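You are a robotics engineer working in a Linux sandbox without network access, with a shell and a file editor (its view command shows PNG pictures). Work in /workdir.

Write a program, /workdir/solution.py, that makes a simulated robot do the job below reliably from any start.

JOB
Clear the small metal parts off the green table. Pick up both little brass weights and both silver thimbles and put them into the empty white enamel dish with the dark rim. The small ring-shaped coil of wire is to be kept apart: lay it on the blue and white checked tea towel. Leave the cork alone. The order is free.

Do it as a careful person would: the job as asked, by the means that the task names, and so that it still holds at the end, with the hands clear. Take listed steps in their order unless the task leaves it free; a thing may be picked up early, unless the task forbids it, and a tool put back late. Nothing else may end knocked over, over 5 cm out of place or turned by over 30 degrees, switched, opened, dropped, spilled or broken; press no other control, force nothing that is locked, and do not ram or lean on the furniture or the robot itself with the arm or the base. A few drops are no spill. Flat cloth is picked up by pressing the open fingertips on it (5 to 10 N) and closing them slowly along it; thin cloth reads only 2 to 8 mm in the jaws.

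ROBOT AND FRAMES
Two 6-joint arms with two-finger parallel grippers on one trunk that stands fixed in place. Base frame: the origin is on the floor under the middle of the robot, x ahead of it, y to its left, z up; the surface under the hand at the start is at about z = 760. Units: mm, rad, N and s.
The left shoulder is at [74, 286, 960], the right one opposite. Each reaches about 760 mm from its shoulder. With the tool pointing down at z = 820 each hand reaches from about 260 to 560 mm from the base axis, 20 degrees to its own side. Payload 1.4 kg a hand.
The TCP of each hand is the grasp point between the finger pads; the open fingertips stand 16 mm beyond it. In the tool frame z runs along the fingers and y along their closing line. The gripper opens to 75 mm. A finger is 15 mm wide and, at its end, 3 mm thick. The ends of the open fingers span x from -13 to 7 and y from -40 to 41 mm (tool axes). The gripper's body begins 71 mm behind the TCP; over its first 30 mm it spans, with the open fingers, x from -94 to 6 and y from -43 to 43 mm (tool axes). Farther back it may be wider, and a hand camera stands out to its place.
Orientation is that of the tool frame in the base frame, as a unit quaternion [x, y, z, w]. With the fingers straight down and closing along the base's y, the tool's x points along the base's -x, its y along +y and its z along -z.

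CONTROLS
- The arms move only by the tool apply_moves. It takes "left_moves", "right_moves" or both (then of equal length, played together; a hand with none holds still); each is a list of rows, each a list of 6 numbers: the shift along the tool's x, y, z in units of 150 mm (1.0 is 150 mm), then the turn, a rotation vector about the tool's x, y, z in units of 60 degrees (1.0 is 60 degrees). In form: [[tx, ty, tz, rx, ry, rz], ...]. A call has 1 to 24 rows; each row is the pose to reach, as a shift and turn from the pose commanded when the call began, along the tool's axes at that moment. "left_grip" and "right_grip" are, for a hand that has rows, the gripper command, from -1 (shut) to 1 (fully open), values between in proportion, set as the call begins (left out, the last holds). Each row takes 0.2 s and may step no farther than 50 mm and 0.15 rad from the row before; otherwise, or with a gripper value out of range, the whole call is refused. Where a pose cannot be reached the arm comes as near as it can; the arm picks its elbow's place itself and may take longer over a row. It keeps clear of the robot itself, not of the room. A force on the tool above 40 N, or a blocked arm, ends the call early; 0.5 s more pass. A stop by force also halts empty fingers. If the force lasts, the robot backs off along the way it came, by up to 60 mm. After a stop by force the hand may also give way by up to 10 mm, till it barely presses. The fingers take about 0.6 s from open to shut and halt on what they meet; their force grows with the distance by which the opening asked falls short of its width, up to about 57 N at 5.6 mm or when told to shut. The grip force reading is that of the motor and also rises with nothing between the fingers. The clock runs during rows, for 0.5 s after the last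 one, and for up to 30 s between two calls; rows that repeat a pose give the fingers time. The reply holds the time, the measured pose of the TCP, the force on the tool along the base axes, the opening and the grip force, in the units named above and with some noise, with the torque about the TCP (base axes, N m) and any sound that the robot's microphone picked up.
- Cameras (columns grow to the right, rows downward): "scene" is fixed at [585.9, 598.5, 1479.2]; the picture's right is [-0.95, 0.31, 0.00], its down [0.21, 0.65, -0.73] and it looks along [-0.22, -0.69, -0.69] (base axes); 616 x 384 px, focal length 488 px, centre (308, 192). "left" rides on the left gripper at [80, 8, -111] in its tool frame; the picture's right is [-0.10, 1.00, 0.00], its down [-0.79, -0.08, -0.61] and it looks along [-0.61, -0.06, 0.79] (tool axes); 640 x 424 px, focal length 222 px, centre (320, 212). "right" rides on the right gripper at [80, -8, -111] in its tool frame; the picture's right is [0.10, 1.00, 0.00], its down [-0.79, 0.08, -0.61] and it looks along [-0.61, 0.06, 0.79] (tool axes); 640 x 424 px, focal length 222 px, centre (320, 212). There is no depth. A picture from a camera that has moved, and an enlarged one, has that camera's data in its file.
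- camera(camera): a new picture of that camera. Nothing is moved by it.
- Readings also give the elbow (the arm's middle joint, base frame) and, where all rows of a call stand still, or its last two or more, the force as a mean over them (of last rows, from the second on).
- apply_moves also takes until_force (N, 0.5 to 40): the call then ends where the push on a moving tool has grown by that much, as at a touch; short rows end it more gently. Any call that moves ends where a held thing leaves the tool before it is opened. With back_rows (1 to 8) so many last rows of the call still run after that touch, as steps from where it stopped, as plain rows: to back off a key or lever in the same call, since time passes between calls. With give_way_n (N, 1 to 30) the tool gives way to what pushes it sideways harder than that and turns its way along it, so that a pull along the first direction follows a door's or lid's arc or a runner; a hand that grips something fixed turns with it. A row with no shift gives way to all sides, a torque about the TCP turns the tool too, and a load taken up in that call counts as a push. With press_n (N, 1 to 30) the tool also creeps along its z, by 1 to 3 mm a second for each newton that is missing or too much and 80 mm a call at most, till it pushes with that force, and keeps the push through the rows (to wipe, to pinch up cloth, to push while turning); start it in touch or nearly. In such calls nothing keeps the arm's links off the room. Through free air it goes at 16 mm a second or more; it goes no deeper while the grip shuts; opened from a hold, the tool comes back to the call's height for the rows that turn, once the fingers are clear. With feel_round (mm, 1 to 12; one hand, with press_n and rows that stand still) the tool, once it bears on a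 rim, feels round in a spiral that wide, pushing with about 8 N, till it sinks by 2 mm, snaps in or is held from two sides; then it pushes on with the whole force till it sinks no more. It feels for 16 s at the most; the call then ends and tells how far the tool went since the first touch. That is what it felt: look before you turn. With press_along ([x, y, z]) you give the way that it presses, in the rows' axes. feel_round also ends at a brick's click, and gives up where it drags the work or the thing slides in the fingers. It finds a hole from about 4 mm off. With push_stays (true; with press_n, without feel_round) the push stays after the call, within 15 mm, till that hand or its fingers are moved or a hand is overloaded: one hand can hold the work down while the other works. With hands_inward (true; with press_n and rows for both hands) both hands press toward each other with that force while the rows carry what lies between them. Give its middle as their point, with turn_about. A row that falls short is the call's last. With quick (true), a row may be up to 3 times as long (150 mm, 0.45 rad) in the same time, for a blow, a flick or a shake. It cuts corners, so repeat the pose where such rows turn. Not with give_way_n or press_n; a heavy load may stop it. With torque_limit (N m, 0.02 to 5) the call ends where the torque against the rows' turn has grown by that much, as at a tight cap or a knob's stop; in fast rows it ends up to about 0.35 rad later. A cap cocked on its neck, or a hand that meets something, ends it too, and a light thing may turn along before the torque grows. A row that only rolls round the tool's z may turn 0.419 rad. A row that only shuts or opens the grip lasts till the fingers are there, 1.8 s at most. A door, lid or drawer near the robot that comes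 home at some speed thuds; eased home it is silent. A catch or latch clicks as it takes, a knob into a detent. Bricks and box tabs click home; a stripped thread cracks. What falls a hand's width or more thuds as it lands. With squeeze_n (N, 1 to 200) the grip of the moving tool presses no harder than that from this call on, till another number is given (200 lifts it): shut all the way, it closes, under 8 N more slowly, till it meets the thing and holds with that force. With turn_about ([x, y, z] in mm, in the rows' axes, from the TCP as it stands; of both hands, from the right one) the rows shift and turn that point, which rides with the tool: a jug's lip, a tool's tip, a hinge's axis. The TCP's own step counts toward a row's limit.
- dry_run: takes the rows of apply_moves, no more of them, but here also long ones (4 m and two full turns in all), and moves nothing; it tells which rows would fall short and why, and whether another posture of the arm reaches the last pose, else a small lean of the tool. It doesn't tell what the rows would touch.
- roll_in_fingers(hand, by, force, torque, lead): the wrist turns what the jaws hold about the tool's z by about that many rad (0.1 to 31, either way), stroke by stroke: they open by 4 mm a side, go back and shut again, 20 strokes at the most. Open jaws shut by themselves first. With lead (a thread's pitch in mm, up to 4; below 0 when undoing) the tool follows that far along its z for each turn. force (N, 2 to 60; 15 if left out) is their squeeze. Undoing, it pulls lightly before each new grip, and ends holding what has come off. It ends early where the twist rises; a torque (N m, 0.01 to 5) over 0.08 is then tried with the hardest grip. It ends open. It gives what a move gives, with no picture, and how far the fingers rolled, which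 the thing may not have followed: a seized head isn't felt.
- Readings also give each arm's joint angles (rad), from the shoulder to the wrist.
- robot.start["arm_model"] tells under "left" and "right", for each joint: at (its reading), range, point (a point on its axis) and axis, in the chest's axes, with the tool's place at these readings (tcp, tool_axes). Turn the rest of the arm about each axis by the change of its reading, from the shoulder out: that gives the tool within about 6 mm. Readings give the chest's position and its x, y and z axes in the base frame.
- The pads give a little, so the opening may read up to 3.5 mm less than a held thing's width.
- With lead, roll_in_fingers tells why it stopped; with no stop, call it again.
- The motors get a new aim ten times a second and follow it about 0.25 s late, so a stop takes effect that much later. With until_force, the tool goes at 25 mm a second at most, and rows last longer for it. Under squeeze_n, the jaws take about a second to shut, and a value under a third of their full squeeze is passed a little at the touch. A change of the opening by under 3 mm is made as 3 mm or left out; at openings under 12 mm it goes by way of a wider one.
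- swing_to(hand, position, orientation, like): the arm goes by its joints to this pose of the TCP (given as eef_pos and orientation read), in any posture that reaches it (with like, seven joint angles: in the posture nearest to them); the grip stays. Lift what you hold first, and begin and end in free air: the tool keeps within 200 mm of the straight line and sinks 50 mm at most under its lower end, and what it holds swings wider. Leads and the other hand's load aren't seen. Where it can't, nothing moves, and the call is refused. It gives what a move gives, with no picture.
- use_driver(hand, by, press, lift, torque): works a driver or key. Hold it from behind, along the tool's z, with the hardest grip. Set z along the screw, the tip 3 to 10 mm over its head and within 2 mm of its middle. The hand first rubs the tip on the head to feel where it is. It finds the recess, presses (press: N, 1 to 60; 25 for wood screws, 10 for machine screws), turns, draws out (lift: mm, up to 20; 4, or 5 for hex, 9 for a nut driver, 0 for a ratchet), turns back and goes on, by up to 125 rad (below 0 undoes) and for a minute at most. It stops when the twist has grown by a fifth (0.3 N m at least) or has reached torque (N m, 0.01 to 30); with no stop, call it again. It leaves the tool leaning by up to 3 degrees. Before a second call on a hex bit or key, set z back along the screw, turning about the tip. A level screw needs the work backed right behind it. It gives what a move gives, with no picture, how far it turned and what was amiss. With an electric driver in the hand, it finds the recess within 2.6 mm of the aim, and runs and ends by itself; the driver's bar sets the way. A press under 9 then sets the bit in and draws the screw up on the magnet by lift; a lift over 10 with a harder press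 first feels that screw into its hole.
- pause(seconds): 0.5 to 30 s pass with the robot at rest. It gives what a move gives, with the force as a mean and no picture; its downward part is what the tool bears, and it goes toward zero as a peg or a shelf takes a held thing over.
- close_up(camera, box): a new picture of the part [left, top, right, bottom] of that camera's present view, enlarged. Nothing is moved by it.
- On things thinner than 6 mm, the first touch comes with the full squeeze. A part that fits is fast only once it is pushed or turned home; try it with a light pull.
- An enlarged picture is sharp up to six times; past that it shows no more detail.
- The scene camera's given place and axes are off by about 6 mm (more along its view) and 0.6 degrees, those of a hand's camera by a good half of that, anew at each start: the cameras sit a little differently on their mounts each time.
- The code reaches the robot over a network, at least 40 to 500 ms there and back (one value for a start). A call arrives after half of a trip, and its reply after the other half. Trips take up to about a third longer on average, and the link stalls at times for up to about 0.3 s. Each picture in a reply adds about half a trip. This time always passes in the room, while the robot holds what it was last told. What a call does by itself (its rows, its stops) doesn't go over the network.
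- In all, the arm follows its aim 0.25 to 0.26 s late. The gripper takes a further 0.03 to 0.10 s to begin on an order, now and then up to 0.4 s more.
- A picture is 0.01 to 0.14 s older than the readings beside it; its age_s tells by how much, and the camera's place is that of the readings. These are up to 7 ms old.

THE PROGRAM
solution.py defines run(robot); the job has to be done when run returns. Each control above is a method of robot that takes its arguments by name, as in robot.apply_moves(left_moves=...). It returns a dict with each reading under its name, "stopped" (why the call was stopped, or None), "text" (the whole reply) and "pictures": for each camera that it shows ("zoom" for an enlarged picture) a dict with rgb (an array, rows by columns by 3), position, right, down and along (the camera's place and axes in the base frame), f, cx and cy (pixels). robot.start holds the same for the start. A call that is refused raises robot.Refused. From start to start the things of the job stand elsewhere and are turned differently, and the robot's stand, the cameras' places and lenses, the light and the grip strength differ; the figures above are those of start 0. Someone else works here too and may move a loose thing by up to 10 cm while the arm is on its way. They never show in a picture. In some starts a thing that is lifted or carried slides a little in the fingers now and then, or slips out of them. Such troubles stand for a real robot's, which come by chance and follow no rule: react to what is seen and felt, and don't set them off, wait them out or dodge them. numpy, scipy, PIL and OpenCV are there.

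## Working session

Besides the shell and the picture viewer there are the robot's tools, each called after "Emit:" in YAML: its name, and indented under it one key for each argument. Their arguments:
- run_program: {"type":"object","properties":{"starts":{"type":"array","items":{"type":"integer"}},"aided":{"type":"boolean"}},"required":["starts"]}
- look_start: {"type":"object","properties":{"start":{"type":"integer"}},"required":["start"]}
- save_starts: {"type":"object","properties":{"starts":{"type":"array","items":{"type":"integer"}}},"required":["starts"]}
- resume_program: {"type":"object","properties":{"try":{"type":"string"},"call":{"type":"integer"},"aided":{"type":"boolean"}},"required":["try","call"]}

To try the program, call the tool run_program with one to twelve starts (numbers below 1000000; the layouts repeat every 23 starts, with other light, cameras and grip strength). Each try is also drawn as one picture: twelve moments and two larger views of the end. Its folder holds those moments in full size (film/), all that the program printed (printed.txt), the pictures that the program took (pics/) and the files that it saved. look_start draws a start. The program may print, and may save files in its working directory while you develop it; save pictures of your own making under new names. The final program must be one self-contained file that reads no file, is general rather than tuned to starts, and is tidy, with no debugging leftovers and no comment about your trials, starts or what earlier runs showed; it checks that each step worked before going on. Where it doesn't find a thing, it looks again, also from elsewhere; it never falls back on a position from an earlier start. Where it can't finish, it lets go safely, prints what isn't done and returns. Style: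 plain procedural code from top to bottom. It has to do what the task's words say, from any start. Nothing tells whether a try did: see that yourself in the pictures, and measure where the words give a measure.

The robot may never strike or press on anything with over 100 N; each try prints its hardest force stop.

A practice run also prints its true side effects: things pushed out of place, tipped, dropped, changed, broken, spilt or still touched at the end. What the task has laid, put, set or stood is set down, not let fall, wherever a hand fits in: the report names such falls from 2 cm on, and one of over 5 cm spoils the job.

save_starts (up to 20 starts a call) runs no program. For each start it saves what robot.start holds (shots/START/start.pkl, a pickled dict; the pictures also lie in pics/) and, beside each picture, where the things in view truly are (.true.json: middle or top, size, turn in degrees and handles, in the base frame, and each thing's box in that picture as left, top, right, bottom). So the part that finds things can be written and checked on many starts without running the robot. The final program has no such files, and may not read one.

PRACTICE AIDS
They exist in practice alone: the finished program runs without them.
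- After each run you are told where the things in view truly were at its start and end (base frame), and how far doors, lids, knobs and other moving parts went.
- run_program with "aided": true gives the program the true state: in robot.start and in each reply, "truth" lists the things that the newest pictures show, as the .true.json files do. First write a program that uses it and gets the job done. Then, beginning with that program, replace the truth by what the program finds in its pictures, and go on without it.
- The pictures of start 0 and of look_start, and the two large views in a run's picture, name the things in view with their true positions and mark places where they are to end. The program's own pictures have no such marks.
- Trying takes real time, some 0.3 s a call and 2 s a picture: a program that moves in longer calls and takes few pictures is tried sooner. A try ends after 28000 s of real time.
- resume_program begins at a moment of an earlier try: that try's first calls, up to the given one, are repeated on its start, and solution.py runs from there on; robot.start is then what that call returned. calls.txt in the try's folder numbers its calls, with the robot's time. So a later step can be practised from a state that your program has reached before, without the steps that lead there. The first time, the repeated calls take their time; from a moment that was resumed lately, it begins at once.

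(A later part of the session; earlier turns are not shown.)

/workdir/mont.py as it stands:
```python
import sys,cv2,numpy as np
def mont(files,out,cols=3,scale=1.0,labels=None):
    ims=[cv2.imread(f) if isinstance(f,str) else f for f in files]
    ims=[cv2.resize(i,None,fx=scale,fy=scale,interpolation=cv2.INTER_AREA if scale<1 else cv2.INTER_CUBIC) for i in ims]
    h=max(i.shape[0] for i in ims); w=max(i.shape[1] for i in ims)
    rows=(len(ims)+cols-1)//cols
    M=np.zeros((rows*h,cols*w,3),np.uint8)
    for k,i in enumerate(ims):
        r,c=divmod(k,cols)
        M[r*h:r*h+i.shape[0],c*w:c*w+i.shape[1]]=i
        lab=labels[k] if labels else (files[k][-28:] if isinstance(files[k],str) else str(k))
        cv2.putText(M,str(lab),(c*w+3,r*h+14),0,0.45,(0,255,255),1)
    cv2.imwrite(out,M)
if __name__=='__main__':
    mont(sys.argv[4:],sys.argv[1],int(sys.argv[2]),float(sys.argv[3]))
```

```bash
cd /workdir; cat > pnp.py <<'E'
import pickle,sys,numpy as np
from scipy.spatial.transform import Rotation as Rot
from scipy.optimize import least_squares
a=np.linspace(0,2*np.pi,24,endpoint=False)
PROF={'thimble':[(9,0),(6.5,19),(3,21)],'fifty gram weight':[(10,0),(10,17),(4,27)],'twenty gram weight':[(7,0),(7,13),(3,20)],'coil of wire':[(26,2),(26,8)],'cork':[(10,0),(12,34)],'nut dish':[(45,0),(75,40)]}
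def pts(t):
    return np.concatenate([np.c_[t['centre'][0]+r*np.cos(a),t['centre'][1]+r*np.sin(a),0*a+760+z] for r,z in PROF[t['name']]])
def solve(pic,truth):
    R0=np.c_[pic['right'],pic['down'],pic['along']];p0=np.array(pic['position'])
    T=[t for t in truth if t['name'] in PROF and 'box' in t and t['box'][0]>0 and t['box'][1]>0 and t['box'][2]<pic['rgb'].shape[1] and t['box'][3]<pic['rgb'].shape[0]]
    def f(x):
        R=Rot.from_rotvec(x[3:6]/57.3).as_matrix()@R0;o=[]
        for t in T:
            c=(pts(t)-p0-x[:3])@R; u=c[:,:2]/c[:,2:]*pic['f']+[pic['cx'],pic['cy']]
            o+=list(np.r_[u.min(0),u.max(0)]-np.array(t['box'])-[.5,.5,-.5,-.5])
        return np.r_[o,x[:3]/50]
    r=least_squares(f,np.zeros(6),loss='cauchy',f_scale=1.)
    return r.x,len(T),np.median(abs(r.fun))
if __name__=='__main__':
  for d in sys.argv[1:]:
    log=pickle.load(open(d+'/log.pkl','rb'));print(d)
    for tag,k,r,S in log:
        if 'right_eef_pos' in r: last=r
        if tag in('pic','scene'):
            pic=list(r['pictures'].values())[0]
            tr=r['truth']
            if isinstance(tr,dict): tr=tr[list(r['pictures'])[0]] if 'things' not in tr else tr['things']
            if isinstance(tr,dict): tr=tr['things']
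            x,n,e=solve(pic,tr)
            R=Rot.from_quat(last['right_orientation']).as_matrix();p=np.array(last['right_eef_pos'])
            dt=x[:3]+np.cross(x[3:]/57.3,p-pic['position'])
            print(tag,np.round(p),n,round(e,2),'dcam',np.round(x[:3]),'drot',np.round(x[3:],1),'in tool',np.round(R.T@x[3:],1),'dtcp',np.round(dt),np.round(R.T@dt))
E
python3 pnp.py runs/005_start4 runs/005_start22 runs/005_start18
```

```text
runs/005_start4
scene [ 323. -249.  998.] 0 0.0 dcam [0. 0. 0.] drot [0. 0. 0.] in tool [0. 0. 0.] dtcp [0. 0. 0.] [0. 0. 0.]
pic [ 321. -250.  999.] 0 0.0 dcam [0. 0. 0.] drot [0. 0. 0.] in tool [0. 0. 0.] dtcp [0. 0. 0.] [0. 0. 0.]
pic [ 419. -201.  964.] 0 0.0 dcam [0. 0. 0.] drot [0. 0. 0.] in tool [0. 0. 0.] dtcp [0. 0. 0.] [0. 0. 0.]
pic [ 448. -150.  977.] 0 0.0 dcam [0. 0. 0.] drot [0. 0. 0.] in tool [0. 0. 0.] dtcp [0. 0. 0.] [0. 0. 0.]
pic [301. -97. 948.] 0 0.0 dcam [0. 0. 0.] drot [0. 0. 0.] in tool [0. 0. 0.] dtcp [0. 0. 0.] [0. 0. 0.]
pic [ 261. -300.  901.] 0 0.0 dcam [0. 0. 0.] drot [0. 0. 0.] in tool [0. 0. 0.] dtcp [0. 0. 0.] [0. 0. 0.]
pic [ 257. -202.  861.] 0 0.0 dcam [0. 0. 0.] drot [0. 0. 0.] in tool [0. 0. 0.] dtcp [0. 0. 0.] [0. 0. 0.]
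pic [ 260. -200.  860.] 0 0.0 dcam [0. 0. 0.] drot [0. 0. 0.] in tool [0. 0. 0.] dtcp [0. 0. 0.] [0. 0. 0.]
pic [ 332. -151.  860.] 0 0.0 dcam [0. 0. 0.] drot [0. 0. 0.] in tool [0. 0. 0.] dtcp [0. 0. 0.] [0. 0. 0.]
pic [ 329. -151.  861.] 0 0.0 dcam [0. 0. 0.] drot [0. 0. 0.] in tool [0. 0. 0.] dtcp [0. 0. 0.] [0. 0. 0.]
pic [ 329. -149.  858.] 0 0.0 dcam [0. 0. 0.] drot [0. 0. 0.] in tool [0. 0. 0.] dtcp [0. 0. 0.] [0. 0. 0.]
pic [ 330. -149.  857.] 0 0.0 dcam [0. 0. 0.] drot [0. 0. 0.] in tool [0. 0. 0.] dtcp [0. 0. 0.] [0. 0. 0.]
pic [ 398. -300.  857.] 0 0.0 dcam [0. 0. 0.] drot [0. 0. 0.] in tool [0. 0. 0.] dtcp [0. 0. 0.] [0. 0. 0.]
pic [ 419. -102.  862.] 0 0.0 dcam [0. 0. 0.] drot [0. 0. 0.] in tool [0. 0. 0.] dtcp [0. 0. 0.] [0. 0. 0.]
pic [ 479. -178.  880.] 0 0.0 dcam [0. 0. 0.] drot [0. 0. 0.] in tool [0. 0. 0.] dtcp [0. 0. 0.] [0. 0. 0.]
pic [ 538. -152.  892.] 0 0.0 dcam [0. 0. 0.] drot [0. 0. 0.] in tool [0. 0. 0.] dtcp [0. 0. 0.] [0. 0. 0.]
pic [ 598. -149.  902.] 0 0.0 dcam [0. 0. 0.] drot [0. 0. 0.] in tool [0. 0. 0.] dtcp [0. 0. 0.] [0. 0. 0.]
pic [379.  52. 884.] 0 0.0 dcam [0. 0. 0.] drot [0. 0. 0.] in tool [0. 0. 0.] dtcp [0. 0. 0.] [0. 0. 0.]
pic [ 319. -249.  995.] 0 0.0 dcam [0. 0. 0.] drot [0. 0. 0.] in tool [0. 0. 0.] dtcp [0. 0. 0.] [0. 0. 0.]
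pic [ 333. -423.  775.] 0 0.0 dcam [0. 0. 0.] drot [0. 0. 0.] in tool [0. 0. 0.] dtcp [0. 0. 0.] [0. 0. 0.]
pic [ 443. -370.  778.] 0 0.0 dcam [0. 0. 0.] drot [0. 0. 0.] in tool [0. 0. 0.] dtcp [0. 0. 0.] [0. 0. 0.]
runs/005_start22
scene [ 320. -249. 1003.] 0 0.0 dcam [0. 0. 0.] drot [0. 0. 0.] in tool [0. 0. 0.] dtcp [0. 0. 0.] [0. 0. 0.]
pic [ 320. -251. 1001.] 0 0.0 dcam [0. 0. 0.] drot [0. 0. 0.] in tool [0. 0. 0.] dtcp [0. 0. 0.] [0. 0. 0.]
pic [ 419. -203.  962.] 0 0.0 dcam [0. 0. 0.] drot [0. 0. 0.] in tool [0. 0. 0.] dtcp [0. 0. 0.] [0. 0. 0.]
pic [ 452. -151.  976.] 0 0.0 dcam [0. 0. 0.] drot [0. 0. 0.] in tool [0. 0. 0.] dtcp [0. 0. 0.] [0. 0. 0.]
pic [303. -99. 946.] 0 0.0 dcam [0. 0. 0.] drot [0. 0. 0.] in tool [0. 0. 0.] dtcp [0. 0. 0.] [0. 0. 0.]
pic [ 260. -300.  903.] 0 0.0 dcam [0. 0. 0.] drot [0. 0. 0.] in tool [0. 0. 0.] dtcp [0. 0. 0.] [0. 0. 0.]
pic [ 257. -202.  860.] 0 0.0 dcam [0. 0. 0.] drot [0. 0. 0.] in tool [0. 0. 0.] dtcp [0. 0. 0.] [0. 0. 0.]
pic [ 261. -199.  859.] 0 0.0 dcam [0. 0. 0.] drot [0. 0. 0.] in tool [0. 0. 0.] dtcp [0. 0. 0.] [0. 0. 0.]
pic [ 326. -155.  860.] 0 0.0 dcam [0. 0. 0.] drot [0. 0. 0.] in tool [0. 0. 0.] dtcp [0. 0. 0.] [0. 0. 0.]
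pic [ 328. -151.  862.] 0 0.0 dcam [0. 0. 0.] drot [0. 0. 0.] in tool [0. 0. 0.] dtcp [0. 0. 0.] [0. 0. 0.]
pic [ 329. -149.  858.] 0 0.0 dcam [0. 0. 0.] drot [0. 0. 0.] in tool [0. 0. 0.] dtcp [0. 0. 0.] [0. 0. 0.]
pic [ 331. -151.  859.] 0 0.0 dcam [0. 0. 0.] drot [0. 0. 0.] in tool [0. 0. 0.] dtcp [0. 0. 0.] [0. 0. 0.]
pic [ 399. -299.  858.] 0 0.0 dcam [0. 0. 0.] drot [0. 0. 0.] in tool [0. 0. 0.] dtcp [0. 0. 0.] [0. 0. 0.]
pic [ 418. -101.  861.] 0 0.0 dcam [0. 0. 0.] drot [0. 0. 0.] in tool [0. 0. 0.] dtcp [0. 0. 0.] [0. 0. 0.]
pic [ 479. -180.  883.] 0 0.0 dcam [0. 0. 0.] drot [0. 0. 0.] in tool [0. 0. 0.] dtcp [0. 0. 0.] [0. 0. 0.]
pic [ 536. -151.  894.] 0 0.0 dcam [0. 0. 0.] drot [0. 0. 0.] in tool [0. 0. 0.] dtcp [0. 0. 0.] [0. 0. 0.]
pic [ 597. -148.  904.] 0 0.0 dcam [0. 0. 0.] drot [0. 0. 0.] in tool [0. 0. 0.] dtcp [0. 0. 0.] [0. 0. 0.]
pic [383.  46. 882.] 0 0.0 dcam [0. 0. 0.] drot [0. 0. 0.] in tool [0. 0. 0.] dtcp [0. 0. 0.] [0. 0. 0.]
pic [ 319. -248.  993.] 0 0.0 dcam [0. 0. 0.] drot [0. 0. 0.] in tool [0. 0. 0.] dtcp [0. 0. 0.] [0. 0. 0.]
pic [ 331. -422.  777.] 0 0.0 dcam [0. 0. 0.] drot [0. 0. 0.] in tool [0. 0. 0.] dtcp [0. 0. 0.] [0. 0. 0.]
pic [ 443. -372.  773.] 0 0.0 dcam [0. 0. 0.] drot [0. 0. 0.] in tool [0. 0. 0.] dtcp [0. 0. 0.] [0. 0. 0.]
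runs/005_start18
scene [ 322. -248.  998.] 0 0.0 dcam [0. 0. 0.] drot [0. 0. 0.] in tool [0. 0. 0.] dtcp [0. 0. 0.] [0. 0. 0.]
pic [ 321. -250.  998.] 0 0.0 dcam [0. 0. 0.] drot [0. 0. 0.] in tool [0. 0. 0.] dtcp [0. 0. 0.] [0. 0. 0.]
pic [ 422. -200.  960.] 0 0.0 dcam [0. 0. 0.] drot [0. 0. 0.] in tool [0. 0. 0.] dtcp [0. 0. 0.] [0. 0. 0.]
pic [ 450. -151.  977.] 0 0.0 dcam [0. 0. 0.] drot [0. 0. 0.] in tool [0. 0. 0.] dtcp [0. 0. 0.] [0. 0. 0.]
pic [301. -98. 946.] 0 0.0 dcam [0. 0. 0.] drot [0. 0. 0.] in tool [0. 0. 0.] dtcp [0. 0. 0.] [0. 0. 0.]
pic [ 259. -300.  900.] 0 0.0 dcam [0. 0. 0.] drot [0. 0. 0.] in tool [0. 0. 0.] dtcp [0. 0. 0.] [0. 0. 0.]
pic [ 257. -201.  862.] 0 0.0 dcam [0. 0. 0.] drot [0. 0. 0.] in tool [0. 0. 0.] dtcp [0. 0. 0.] [0. 0. 0.]
pic [ 260. -200.  861.] 0 0.0 dcam [0. 0. 0.] drot [0. 0. 0.] in tool [0. 0. 0.] dtcp [0. 0. 0.] [0. 0. 0.]
pic [ 333. -151.  861.] 0 0.0 dcam [0. 0. 0.] drot [0. 0. 0.] in tool [0. 0. 0.] dtcp [0. 0. 0.] [0. 0. 0.]
pic [ 330. -150.  860.] 0 0.0 dcam [0. 0. 0.] drot [0. 0. 0.] in tool [0. 0. 0.] dtcp [0. 0. 0.] [0. 0. 0.]
pic [ 328. -150.  858.] 0 0.0 dcam [0. 0. 0.] drot [0. 0. 0.] in tool [0. 0. 0.] dtcp [0. 0. 0.] [0. 0. 0.]
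pic [ 331. -152.  857.] 0 0.0 dcam [0. 0. 0.] drot [0. 0. 0.] in tool [0. 0. 0.] dtcp [0. 0. 0.] [0. 0. 0.]
pic [ 396. -299.  858.] 0 0.0 dcam [0. 0. 0.] drot [0. 0. 0.] in tool [0. 0. 0.] dtcp [0. 0. 0.] [0. 0. 0.]
pic [ 418. -101.  863.] 0 0.0 dcam [0. 0. 0.] drot [0. 0. 0.] in tool [0. 0. 0.] dtcp [0. 0. 0.] [0. 0. 0.]
pic [ 478. -180.  881.] 0 0.0 dcam [0. 0. 0.] drot [0. 0. 0.] in tool [0. 0. 0.] dtcp [0. 0. 0.] [0. 0. 0.]
pic [ 538. -152.  892.] 0 0.0 dcam [0. 0. 0.] drot [0. 0. 0.] in tool [0. 0. 0.] dtcp [0. 0. 0.] [0. 0. 0.]
pic [ 599. -148.  906.] 0 0.0 dcam [0. 0. 0.] drot [0. 0. 0.] in tool [0. 0. 0.] dtcp [0. 0. 0.] [0. 0. 0.]
pic [380.  50. 882.] 0 0.0 dcam [0. 0. 0.] drot [0. 0. 0.] in tool [0. 0. 0.] dtcp [0. 0. 0.] [0. 0. 0.]
pic [ 319. -250.  992.] 0 0.0 dcam [0. 0. 0.] drot [0. 0. 0.] in tool [0. 0. 0.] dtcp [0. 0. 0.] [0. 0. 0.]
pic [ 332. -422.  774.] 0 0.0 dcam [0. 0. 0.] drot [0. 0. 0.] in tool [0. 0. 0.] dtcp [0. 0. 0.] [0. 0. 0.]
pic [ 442. -371.  778.] 0 0.0 dcam [0. 0. 0.] drot [0. 0. 0.] in tool [0. 0. 0.] dtcp [0. 0. 0.] [0. 0. 0.]
```

```bash
cd /workdir; ls runs/005_start4/pics | head -8; python3 - <<'E'
import pickle
log=pickle.load(open('runs/005_start4/log.pkl','rb'))
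for tag,k,r,S in log:
    if tag=='pic': print(list(r), str(r['truth'])[:500]); break
E
python3 mont.py my/s1.png 4 0.75 $(ls runs/005_start4/pics/*right.png | tail -20)
```

```text
000_left.json
000_left.png
000_right.json
000_right.png
000_scene.json
000_scene.png
003_scene.json
003_scene.png
['stopped', 'text', 'taken', 'truth', 'pictures'] [{'name': 'coil of wire', 'centre': [478.0, -55.0, 765.0], 'size': [54.0, 54.0, 10.0], 'yaw': -101.0, 'tilt': 1, 'foot_top_z': [759.0, 770.0]}, {'name': 'tea towel', 'centre': [499.0, 209.0, 761.0], 'corners': [[668.0, 399.0, 761.0], [375.0, 445.0, 761.0], [326.0, 25.0, 761.0], [617.0, -18.0, 767.0]], 'top_z': 768.0, 'own_corners': [[375.0, 445.0, 761.0], [326.0, 25.0, 761.0], [617.0, -18.0, 767.0], [668.0, 399.0, 761.0]], 'lies_open': 1.0}, {'name': 'thimble', 'centre': [424.0, -261.0, 770.0], 
```

View /workdir/my/s1.png

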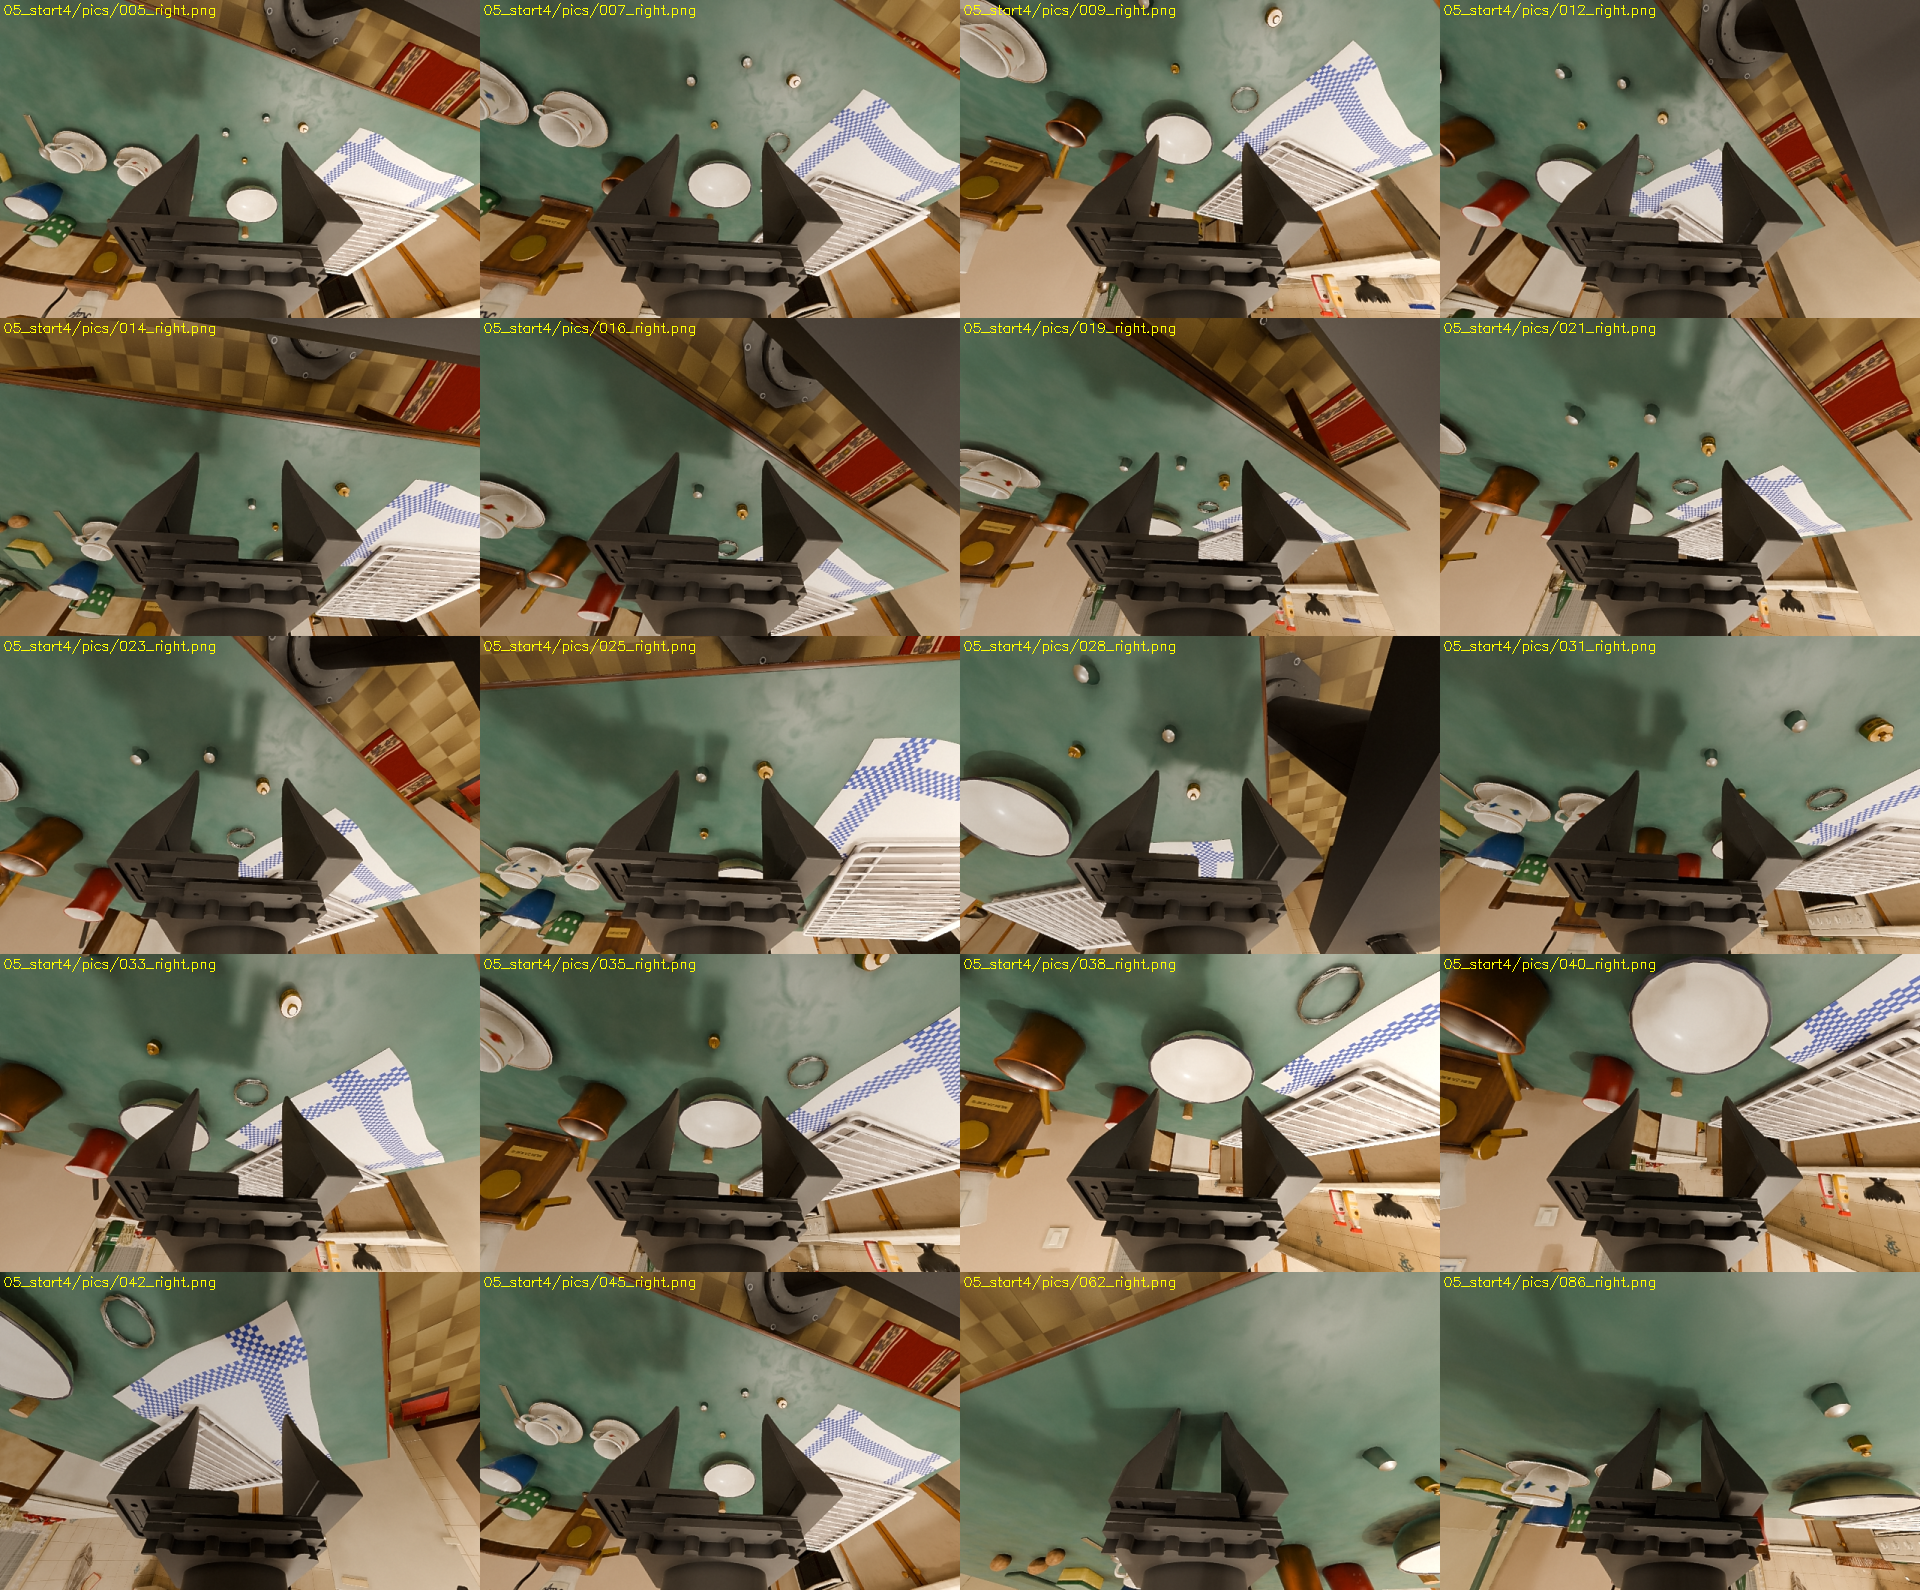

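```bash
cd /workdir; cat > pnp2.py <<'E'
from pnp import *
import json
out={'right':[],'scene':[]}
for i in range(40):
    s=pickle.load(open(f'shots/{i}/start.pkl','rb'))
    for c in out:
        pic=s['pictures'][c]
        x,n,e=solve(pic,json.load(open(f'shots/{i}/pics/000_{c}.true.json'))['things'])
        R=Rot.from_quat(s['right_orientation']).as_matrix();p=np.array(s['right_eef_pos'])
        dt=x[:3]+np.cross(x[3:]/57.3,p-pic['position'])
        out[c].append(np.r_[x,dt])
        if c=='right' and i<14: print(i,n,round(e,2),np.round(x[:3]),np.round(x[3:],1),np.round(dt))
for c in out: print(c,np.round(np.mean(out[c],0),1),np.round(np.std(out[c],0),1))
import cv2
log=pickle.load(open('runs/003_start0/log.pkl','rb'))
pic=log[3][2]['pictures']['zoom']; s=pickle.load(open('shots/0/start.pkl','rb'))
im=pic['rgb'][...,::-1].copy()
R=Rot.from_quat(s['left_orientation']).as_matrix();p=np.array(s['left_eef_pos'])
for q in [(80,8,-111),(0,0,0),(0,40,16),(6,43,-71),(-94,43,-71),(-44,0,-131)]:
    c=(p+R@q-pic['position'])@np.c_[pic['right'],pic['down'],pic['along']]
    cv2.circle(im,tuple(int(v) for v in c[:2]/c[2]*pic['f']+[pic['cx'],pic['cy']]),3,(0,0,255),-1)
cv2.imwrite('my/s1.png',im)
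E
python3 pnp2.py
```

```text
0 6 0.37 [-1.  2.  7.] [-1.5  0.6  0.3] [-3. -0.  5.]
1 6 0.34 [ 5.  5. -0.] [-1.4  1.   0. ] [ 3.  2. -2.]
2 6 0.27 [  0. -10.   1.] [ 2.5  0.8 -0.1] [-1. -5.  1.]
3 6 0.31 [5. 4. 8.] [-1.3  2.8 -0.5] [-0.  1.  4.]
4 6 0.35 [ 6. -1.  6.] [-1.9  2.5  1.3] [ 1. -2.  2.]
5 6 0.27 [3. 1. 7.] [-1.7  1.2 -0.3] [ 1. -2.  5.]
6 6 0.41 [2. 5. 5.] [-1.7  0.4 -0.4] [1. 1. 4.]
7 6 0.33 [-1.  2.  8.] [-1.4 -0.  -2.2] [-0. -4.  8.]
8 6 0.3 [ 3. -0.  9.] [ 1.8  2.5 -0.7] [-1.  2.  6.]
9 6 0.43 [3. 2. 1.] [-1.8  0.1 -1.9] [ 3. -4.  1.]
10 6 0.25 [2. 4. 6.] [-0.  -0.3 -0.1] [3. 4. 6.]
11 6 0.46 [-3.  2. -3.] [ 1.  -2.6 -0.5] [2. 3. 1.]
12 6 0.38 [15.  1. 13.] [-2.6  5.9 -3.2] [ 5. -9.  4.]
13 6 0.37 [-1. -3.  1.] [ 0.2 -1.  -0.3] [ 1. -3.  2.]
right [ 3.5  1.7  5.9 -1.   1.1 -0.1  1.5 -0.4  4.2] [5.1 5.4 5.4 2.1 2.1 1.9 2.6 4.9 4.2]
scene [-1.8 -3.3  3.3  0.2 -0.2 -0.  -0.2 -1.3 -0.1] [5.4 6.6 6.4 0.4 0.5 0.3 4.8 5.8 7.8]
```

View /workdir/my/s1.png

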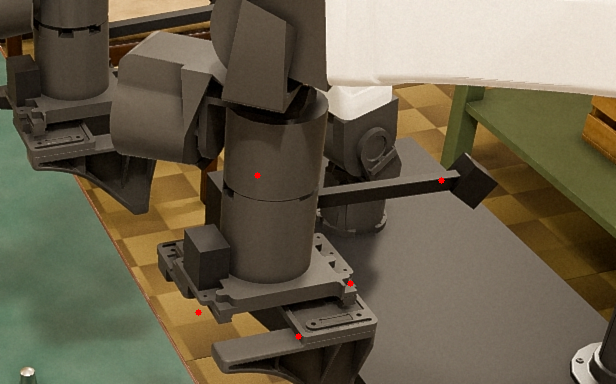

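```bash
cd /workdir; cat > rect.py <<'E'
import numpy as np,cv2,pickle
from mont import mont
def project(pic,P):
    c=(np.asarray(P,float)-pic['position'])@np.c_[pic['right'],pic['down'],pic['along']]
    return c[...,:2]/np.maximum(c[...,2:],1e-3)*pic['f']+[pic['cx'],pic['cy']]
def top(pic,x0,x1,y0,y1,z,s=1):
    X,Y=np.meshgrid(np.arange(x0,x1,1/s),np.arange(y0,y1,1/s),indexing='ij')
    u=project(pic,np.dstack([X,Y,0*X+z])).astype(np.float32)-.5
    return cv2.remap(pic['rgb'],u[...,0],u[...,1],cv2.INTER_LINEAR)
if __name__=='__main__':
    ims=[]
    for i,c in [(8,'scene'),(0,'scene'),(39,'scene'),(8,'right')]:
        s=pickle.load(open(f'shots/{i}/start.pkl','rb'))
        im=top(s['pictures'][c],150,850,-500,450,762,.8)[...,::-1].copy()
        for x in range(200,850,100): cv2.putText(im,str(x),(0,int((x-150)*.8)),0,.4,(0,0,255));cv2.line(im,(0,int((x-150)*.8)),(760,int((x-150)*.8)),(0,0,255))
        for y in range(-400,450,100): cv2.putText(im,str(y),(int((y+500)*.8),30),0,.4,(0,0,255));cv2.line(im,(int((y+500)*.8),0),(int((y+500)*.8),560),(0,0,255))
        ims.append(im)
    mont(ims,'my/s1.png',2)
E
python3 rect.py
```

```text
(no output)
```

View /workdir/my/s1.png

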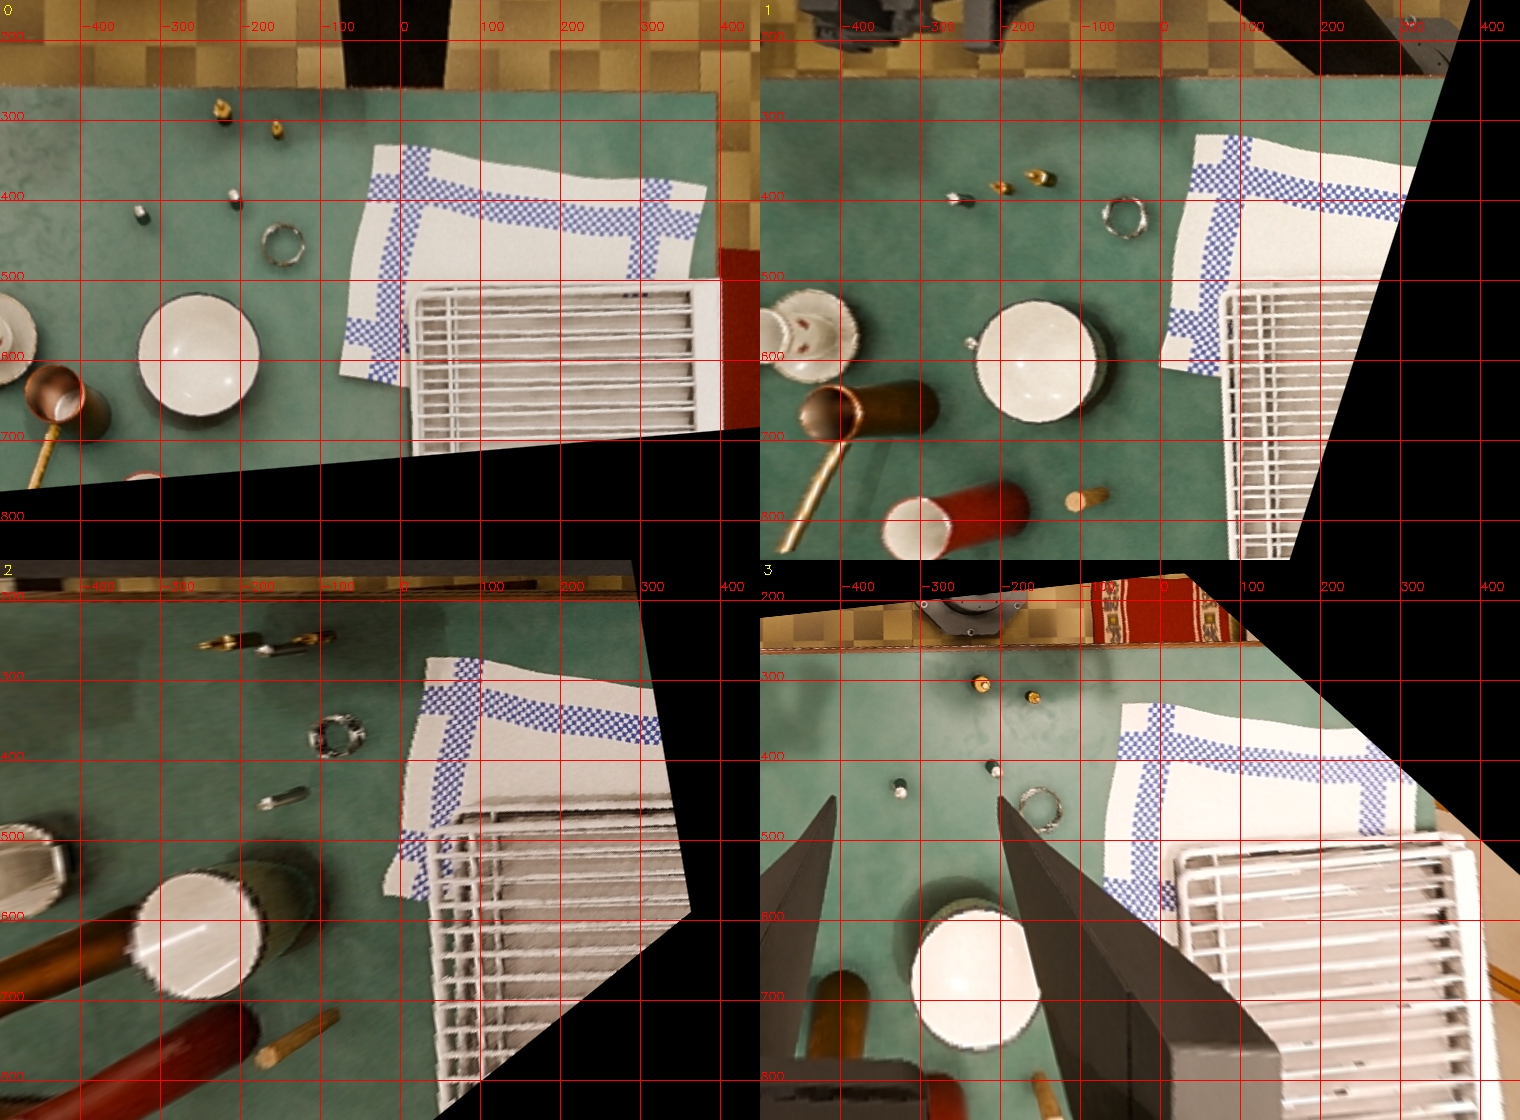

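```bash
cd /workdir; cat > aided.py <<'E'
import pickle,time,numpy as np,cv2
from scipy.spatial.transform import Rotation as Rot
TABLE=760.; SH=np.array([60.,-300.])
def pose(yaw,tilt):
    return (Rot.from_euler('z',yaw)*Rot.from_euler('y',np.pi-np.radians(tilt)))
def az(p): return np.arctan2(p[1]-SH[1],p[0]-SH[0])
def need(p):
    r=np.linalg.norm(np.array(p[:2])-SH)
    return float(np.interp(r,[440,500,550,600,650,700],[0,13,23,32,42,55]))
def project(pic,P):
    c=(np.asarray(P,float)-pic['position'])@np.c_[pic['right'],pic['down'],pic['along']]
    return c[...,:2]/np.maximum(c[...,2:],1e-3)*pic['f']+[pic['cx'],pic['cy']]
def run(robot):
    log=[]; S={'truth':{}}; out=open('notes.txt','w')
    def say(*a): print(*a,file=out,flush=True)
    def rec(tag,f,**k):
        r=f(**k)
        if 'right_eef_pos' in r: S['r']=r
        q=dict(r); q['pictures']={c:{a:(b if a!='rgb' else cv2.imencode('.png',b)[1]) for a,b in p.items()} for c,p in r.get('pictures',{}).items()}
        log.append((tag,k,q,S['r'] and {a:b for a,b in S['r'].items() if a.startswith('right')}))
        if r['stopped']: say('STOP',tag,r['stopped'],r['text'][:200])
        if any(a for a in r if 'sound' in a or 'hear' in a): say('SOUND',r['text'])
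        return r
    def go(p,R=None,step=30,hold=0,**k):
        p=np.array(p,float); R=S['R'] if R is None else R
        d=S['R'].inv().apply(p-S['p']); w=(S['R'].inv()*R).as_rotvec()
        n=int(max(1,np.ceil(np.linalg.norm(d)/step),np.ceil(np.linalg.norm(w)/.12)))
        rows=[list(np.r_[d/150,w/(np.pi/3)]*(min(i,n)/n)) for i in range(1,n+1+hold)]
        S['p'],S['R']=p,R
        r=rec('mv',robot.apply_moves,right_moves=rows,**k)
        if r['stopped']:
            S['p']=np.array(r['right_eef_pos']);S['R']=Rot.from_quat(r['right_orientation'])
        return r
    def at(): return np.array(S['r']['right_eef_pos'])
    def snap(tag,P=None,zoom=3):
        r=rec(tag,robot.camera,camera='right'); S['truth']=r['truth']
        if P is not None:
            u=project(r['pictures']['right'],P); w,h=320/zoom,212/zoom
            u=np.clip(u,[w,h],[640-w,424-h])
            rec(tag+'_z',robot.close_up,camera='right',box=[int(u[0]-w),int(u[1]-h),int(u[0]+w),int(u[1]+h)])
    def near(name,p):
        c=[np.array(t['centre']) for t in S['truth'] if t['name']==name]
        return min(c,key=lambda c:np.linalg.norm(c[:2]-p[:2])) if c else p
    def down(goal,z):
        c=S['p'].copy(); c[:2]+=goal[:2]-at()[:2]; c[2]=z
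        return go(c,step=10)
    def touch(goal,zc):
        down(goal,zc+14); down(goal,zc+4)
        for i in range(8):
            z0=at()[2]; c=S['p'].copy()
            if i==0: c[:2]+=goal[:2]-at()[:2]
            c[2]-=4; go(c,step=4)
            say('  touch',np.round(at()-goal,1),round(at()[2]-S['p'][2],1),S['r']['right_ft_force'])
            if z0-at()[2]<1.3 and at()[2]-S['p'][2]>7: break
        c=S['p'].copy(); c[2]=at()[2]-4; go(c)
    S['r']=robot.start
    rec('swingL',robot.swing_to,hand='left',position=[200,480,1000],orientation=list(pose(0.9,0).as_quat()))
    S['p']=np.array([300,-250,1000.]);S['R']=pose(0,0)
    rec('swing',robot.swing_to,hand='right',position=list(S['p']),orientation=list(S['R'].as_quat()))
    r=rec('scene',robot.camera,camera='scene')
    things={(t['name'],tuple(t['centre'])) for t in r['truth']}
    rec('tips',robot.close_up,camera='right',box=[240,140,400,246])
    for p,y,t in [((290,-220,1000),0,0),((420,-200,980),0.1,0),((520,-170,970),0.2,18)]:
        go(p,pose(y,t),step=45); snap('survey'); things|={(t['name'],tuple(t['centre'])) for t in S['truth']}
        for b in [[0,0,320,212],[160,0,480,212],[320,0,640,212]]: rec('survey_z',robot.close_up,camera='right',box=b)
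    T={n:np.array(c) for n,c in things}
    todo=sorted([(n,np.array(c)) for n,c in things if n in('thimble','fifty gram weight','twenty gram weight')],key=lambda t:-t[1][0])+[('coil of wire',T['coil of wire'])]
    slots=[(12,-19),(12,19),(-16,-19),(-16,19)]
    for k,(n,c) in enumerate(todo):
      for attempt in range(3):
        say('==',n,c)
        coil=n.startswith('coil')
        tilt=max(need(c),12); yaw=az(c)
        others=[(o,12) for m,o in todo[k+1:]]+[(T['nut dish'],80)]
        def clear(y): 
            v=np.array([-np.sin(y),np.cos(y)])
            return min(14,min(np.linalg.norm(c[:2]+s*v*24-o[:2])-r-6 for o,r in others for s in(-1,1)))-abs(y-yaw)*3
        yaw=max(yaw+np.radians(np.arange(-60,61,15)),key=clear)
        if abs(yaw-az(c))>.6 and tilt>12: tilt+=6
        R=pose(yaw,tilt); zc=TABLE+16*np.cos(np.radians(tilt))+7*np.sin(np.radians(tilt))
        def tcp(c): return np.r_[(c-R.apply([0,0,8]))[:2],zc]
        g=tcp(c)
        go([g[0],g[1],zc+90],R,step=40,right_grip=1 if coil else 0.15); snap('hover1',c); c=near(n,c); g=tcp(c)
        go([g[0],g[1],zc+60]); down(g,zc+36); snap('hover2',c,4); c2=near(n,c)
        if np.linalg.norm(c2-c)>5: say('MOVED',c,c2); c=c2; continue
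        touch(g,zc); snap('touch',c,4); ztouch=at()[2]-zc
        if k==0:
            u=project(log[2][2]['pictures']['scene'],at()+[0,0,40]); rec('side',robot.close_up,camera='scene',box=[int(u[0]-60),int(u[1]-40),int(u[0]+60),int(u[1]+40)])
        r=go(S['p'],right_grip=-1,squeeze_n=20,hold=3); say('grip',r['right_opening'],r['right_finger_force'],'ztouch',round(ztouch,1),'tilt',tilt)
        r=go(S['p']+[0,0,50],step=12); snap('held',at(),4); say('lift',r['right_opening'])
        if r['right_opening']<2: c=near(n,c); go(S['p']+[0,0,40],right_grip=0); continue
        if coil:
            w=T['tea towel']; d=np.array([w[0]-80,w[1]-100,TABLE])
        else:
            d=near('nut dish',T['nut dish']); a=az(d); d=np.r_[d[:2]+Rot.from_euler('z',a).apply([*slots[k],0])[:2],TABLE+6]
        tilt=max(need(d),tilt if coil else 12); R=pose(az(d),tilt); zc=d[2]+16*np.cos(np.radians(tilt))+7*np.sin(np.radians(tilt)); g=tcp(d)
        v=np.array([np.cos(az(d)),np.sin(az(d)),0])
        r=go(g+[0,0,75]-v*25,R,step=25); snap('before',d,2)
        if r['right_opening']<2: say('LOST'); go(S['p']+[0,0,40],right_grip=0); go((420,-200,980),pose(.1,0)); snap('lost',c,2); c=near(n,c); continue
        if not coil:
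            d2=near('nut dish',T['nut dish']); g[:2]+=(d2-T['nut dish'])[:2] if np.linalg.norm(d2-T['nut dish'])>15 else 0; T['nut dish']=d2
        go(g+[0,0,60]); down(g,zc+35); touch(g,zc); say('place z',round(at()[2]-zc,1),'tilt',tilt,S['r']['right_opening'])
        o=S['r']['right_opening']
        go(S['p'],right_grip=min(1,(o+(20 if coil else 12))/37.5-1),hold=2); snap('released',d,3)
        go(S['p']+[0,0,75]-v*15,step=15); snap('after',d,2)
        say('end',[(t['name'][:6],t['centre'],t.get('tilt')) for t in S['truth'] if t['name'] in(n,'nut dish')])
        break
    go((420,-200,980),pose(.1,0),right_grip=1); snap('final',T['nut dish'],2)
    pickle.dump(log,open('log.pkl','wb'))
E
cp aided.py solution.py
```

```text
(no output)
```

Emit:
run_program:
  starts: [0,9]
  aided: true

```text
start 0: the program ran to its end; ended at 201 s after 209 calls; force stops 0; side effects: none; picture: runs/006_start0/film.png
truly, at the start (base frame, mm): coil of wire middle [429.0, -62.0, 765.0], turned 122.0 degrees; tea towel middle [499.0, 209.0, 761.0], its own corners [[375.0, 445.0, 761.0], [326.0, 25.0, 761.0], [617.0, -18.0, 767.0], [668.0, 399.0, 761.0]], 100% lying open; thimble middle [409.0, -267.0, 770.0], turned -179.0 degrees; nut dish middle [610.0, -140.0, 781.0], turned 93.0 degrees; thimble middle [588.0, -246.0, 770.0], turned -88.0 degrees; fifty gram weight middle [382.0, -162.0, 773.0], turned -3.0 degrees; twenty gram weight middle [394.0, -214.0, 770.0], turned -139.0 degrees; coffee cup middle [575.0, -459.0, 790.0], turned -120.0 degrees; saucer middle [580.0, -450.0, 769.0], turned -103.0 degrees; coffee pot middle [728.0, -350.0, 810.0], turned -10.0 degrees
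truly, at the end (base frame, mm): coil of wire middle [421.0, 110.0, 765.0], turned 135.0 degrees; tea towel middle [498.0, 211.0, 761.0], its own corners [[375.0, 445.0, 761.0], [322.0, 33.0, 761.0], [612.0, -19.0, 761.0], [668.0, 399.0, 761.0]], 100% lying open; thimble middle [616.0, -118.0, 774.0], turned -165.0 degrees; nut dish middle [607.0, -139.0, 781.0], turned 93.0 degrees; thimble middle [626.0, -154.0, 774.0], turned -123.0 degrees; fifty gram weight middle [588.0, -124.0, 777.0], turned -7.0 degrees; twenty gram weight middle [599.0, -163.0, 774.0], turned -111.0 degrees; coffee cup middle [575.0, -459.0, 790.0], turned -120.0 degrees; coffee pot middle [728.0, -350.0, 810.0], turned -10.0 degrees; saucer middle [580.0, -450.0, 769.0], turned -103.0 degrees; cork middle [780.0, -100.0, 777.0], turned -90.0 degrees; coffee pot middle [858.0, -220.0, 816.0], turned 10.0 degrees

start 9: the program ran to its end; ended at 168 s after 216 calls; force stops 0; side effects: none; picture: runs/006_start9/film.png
truly, at the start (base frame, mm): coil of wire middle [460.0, -138.0, 765.0], turned 13.0 degrees; tea towel middle [499.0, 209.0, 761.0], its own corners [[375.0, 445.0, 761.0], [326.0, 25.0, 761.0], [617.0, -18.0, 767.0], [668.0, 399.0, 761.0]], 100% lying open; thimble middle [291.0, -221.0, 770.0], turned -26.0 degrees; nut dish middle [604.0, -113.0, 781.0], turned 81.0 degrees; thimble middle [613.0, -223.0, 770.0], turned -11.0 degrees; fifty gram weight middle [349.0, -208.0, 773.0], turned -24.0 degrees; twenty gram weight middle [296.0, -254.0, 770.0], turned -74.0 degrees; coffee cup middle [575.0, -459.0, 790.0], turned -120.0 degrees; saucer middle [580.0, -450.0, 769.0], turned -103.0 degrees; coffee pot middle [728.0, -350.0, 810.0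], turned -10.0 degrees
truly, at the end (base frame, mm): coil of wire middle [420.0, 111.0, 765.0], turned 40.0 degrees; tea towel middle [499.0, 209.0, 761.0], its own corners [[375.0, 445.0, 761.0], [325.0, 25.0, 761.0], [617.0, -20.0, 761.0], [668.0, 399.0, 761.0]], 100% lying open; thimble middle [585.0, -97.0, 774.0], turned -28.0 degrees; nut dish middle [603.0, -111.0, 781.0], turned 80.0 degrees; thimble middle [619.0, -124.0, 774.0], turned -66.0 degrees; fifty gram weight middle [613.0, -86.0, 777.0], turned -24.0 degrees; twenty gram weight middle [598.0, -133.0, 774.0], turned -67.0 degrees; coffee pot middle [728.0, -350.0, 810.0], turned -10.0 degrees; coffee cup middle [575.0, -459.0, 790.0], turned -120.0 degrees; saucer middle [580.0, -450.0, 769.0], turned -103.0 degrees; cork middle [780.0, -100.0, 777.0], turned -90.0 degrees; coffee pot middle [858.0, -220.0, 816.0], turned 10.0 degrees
```

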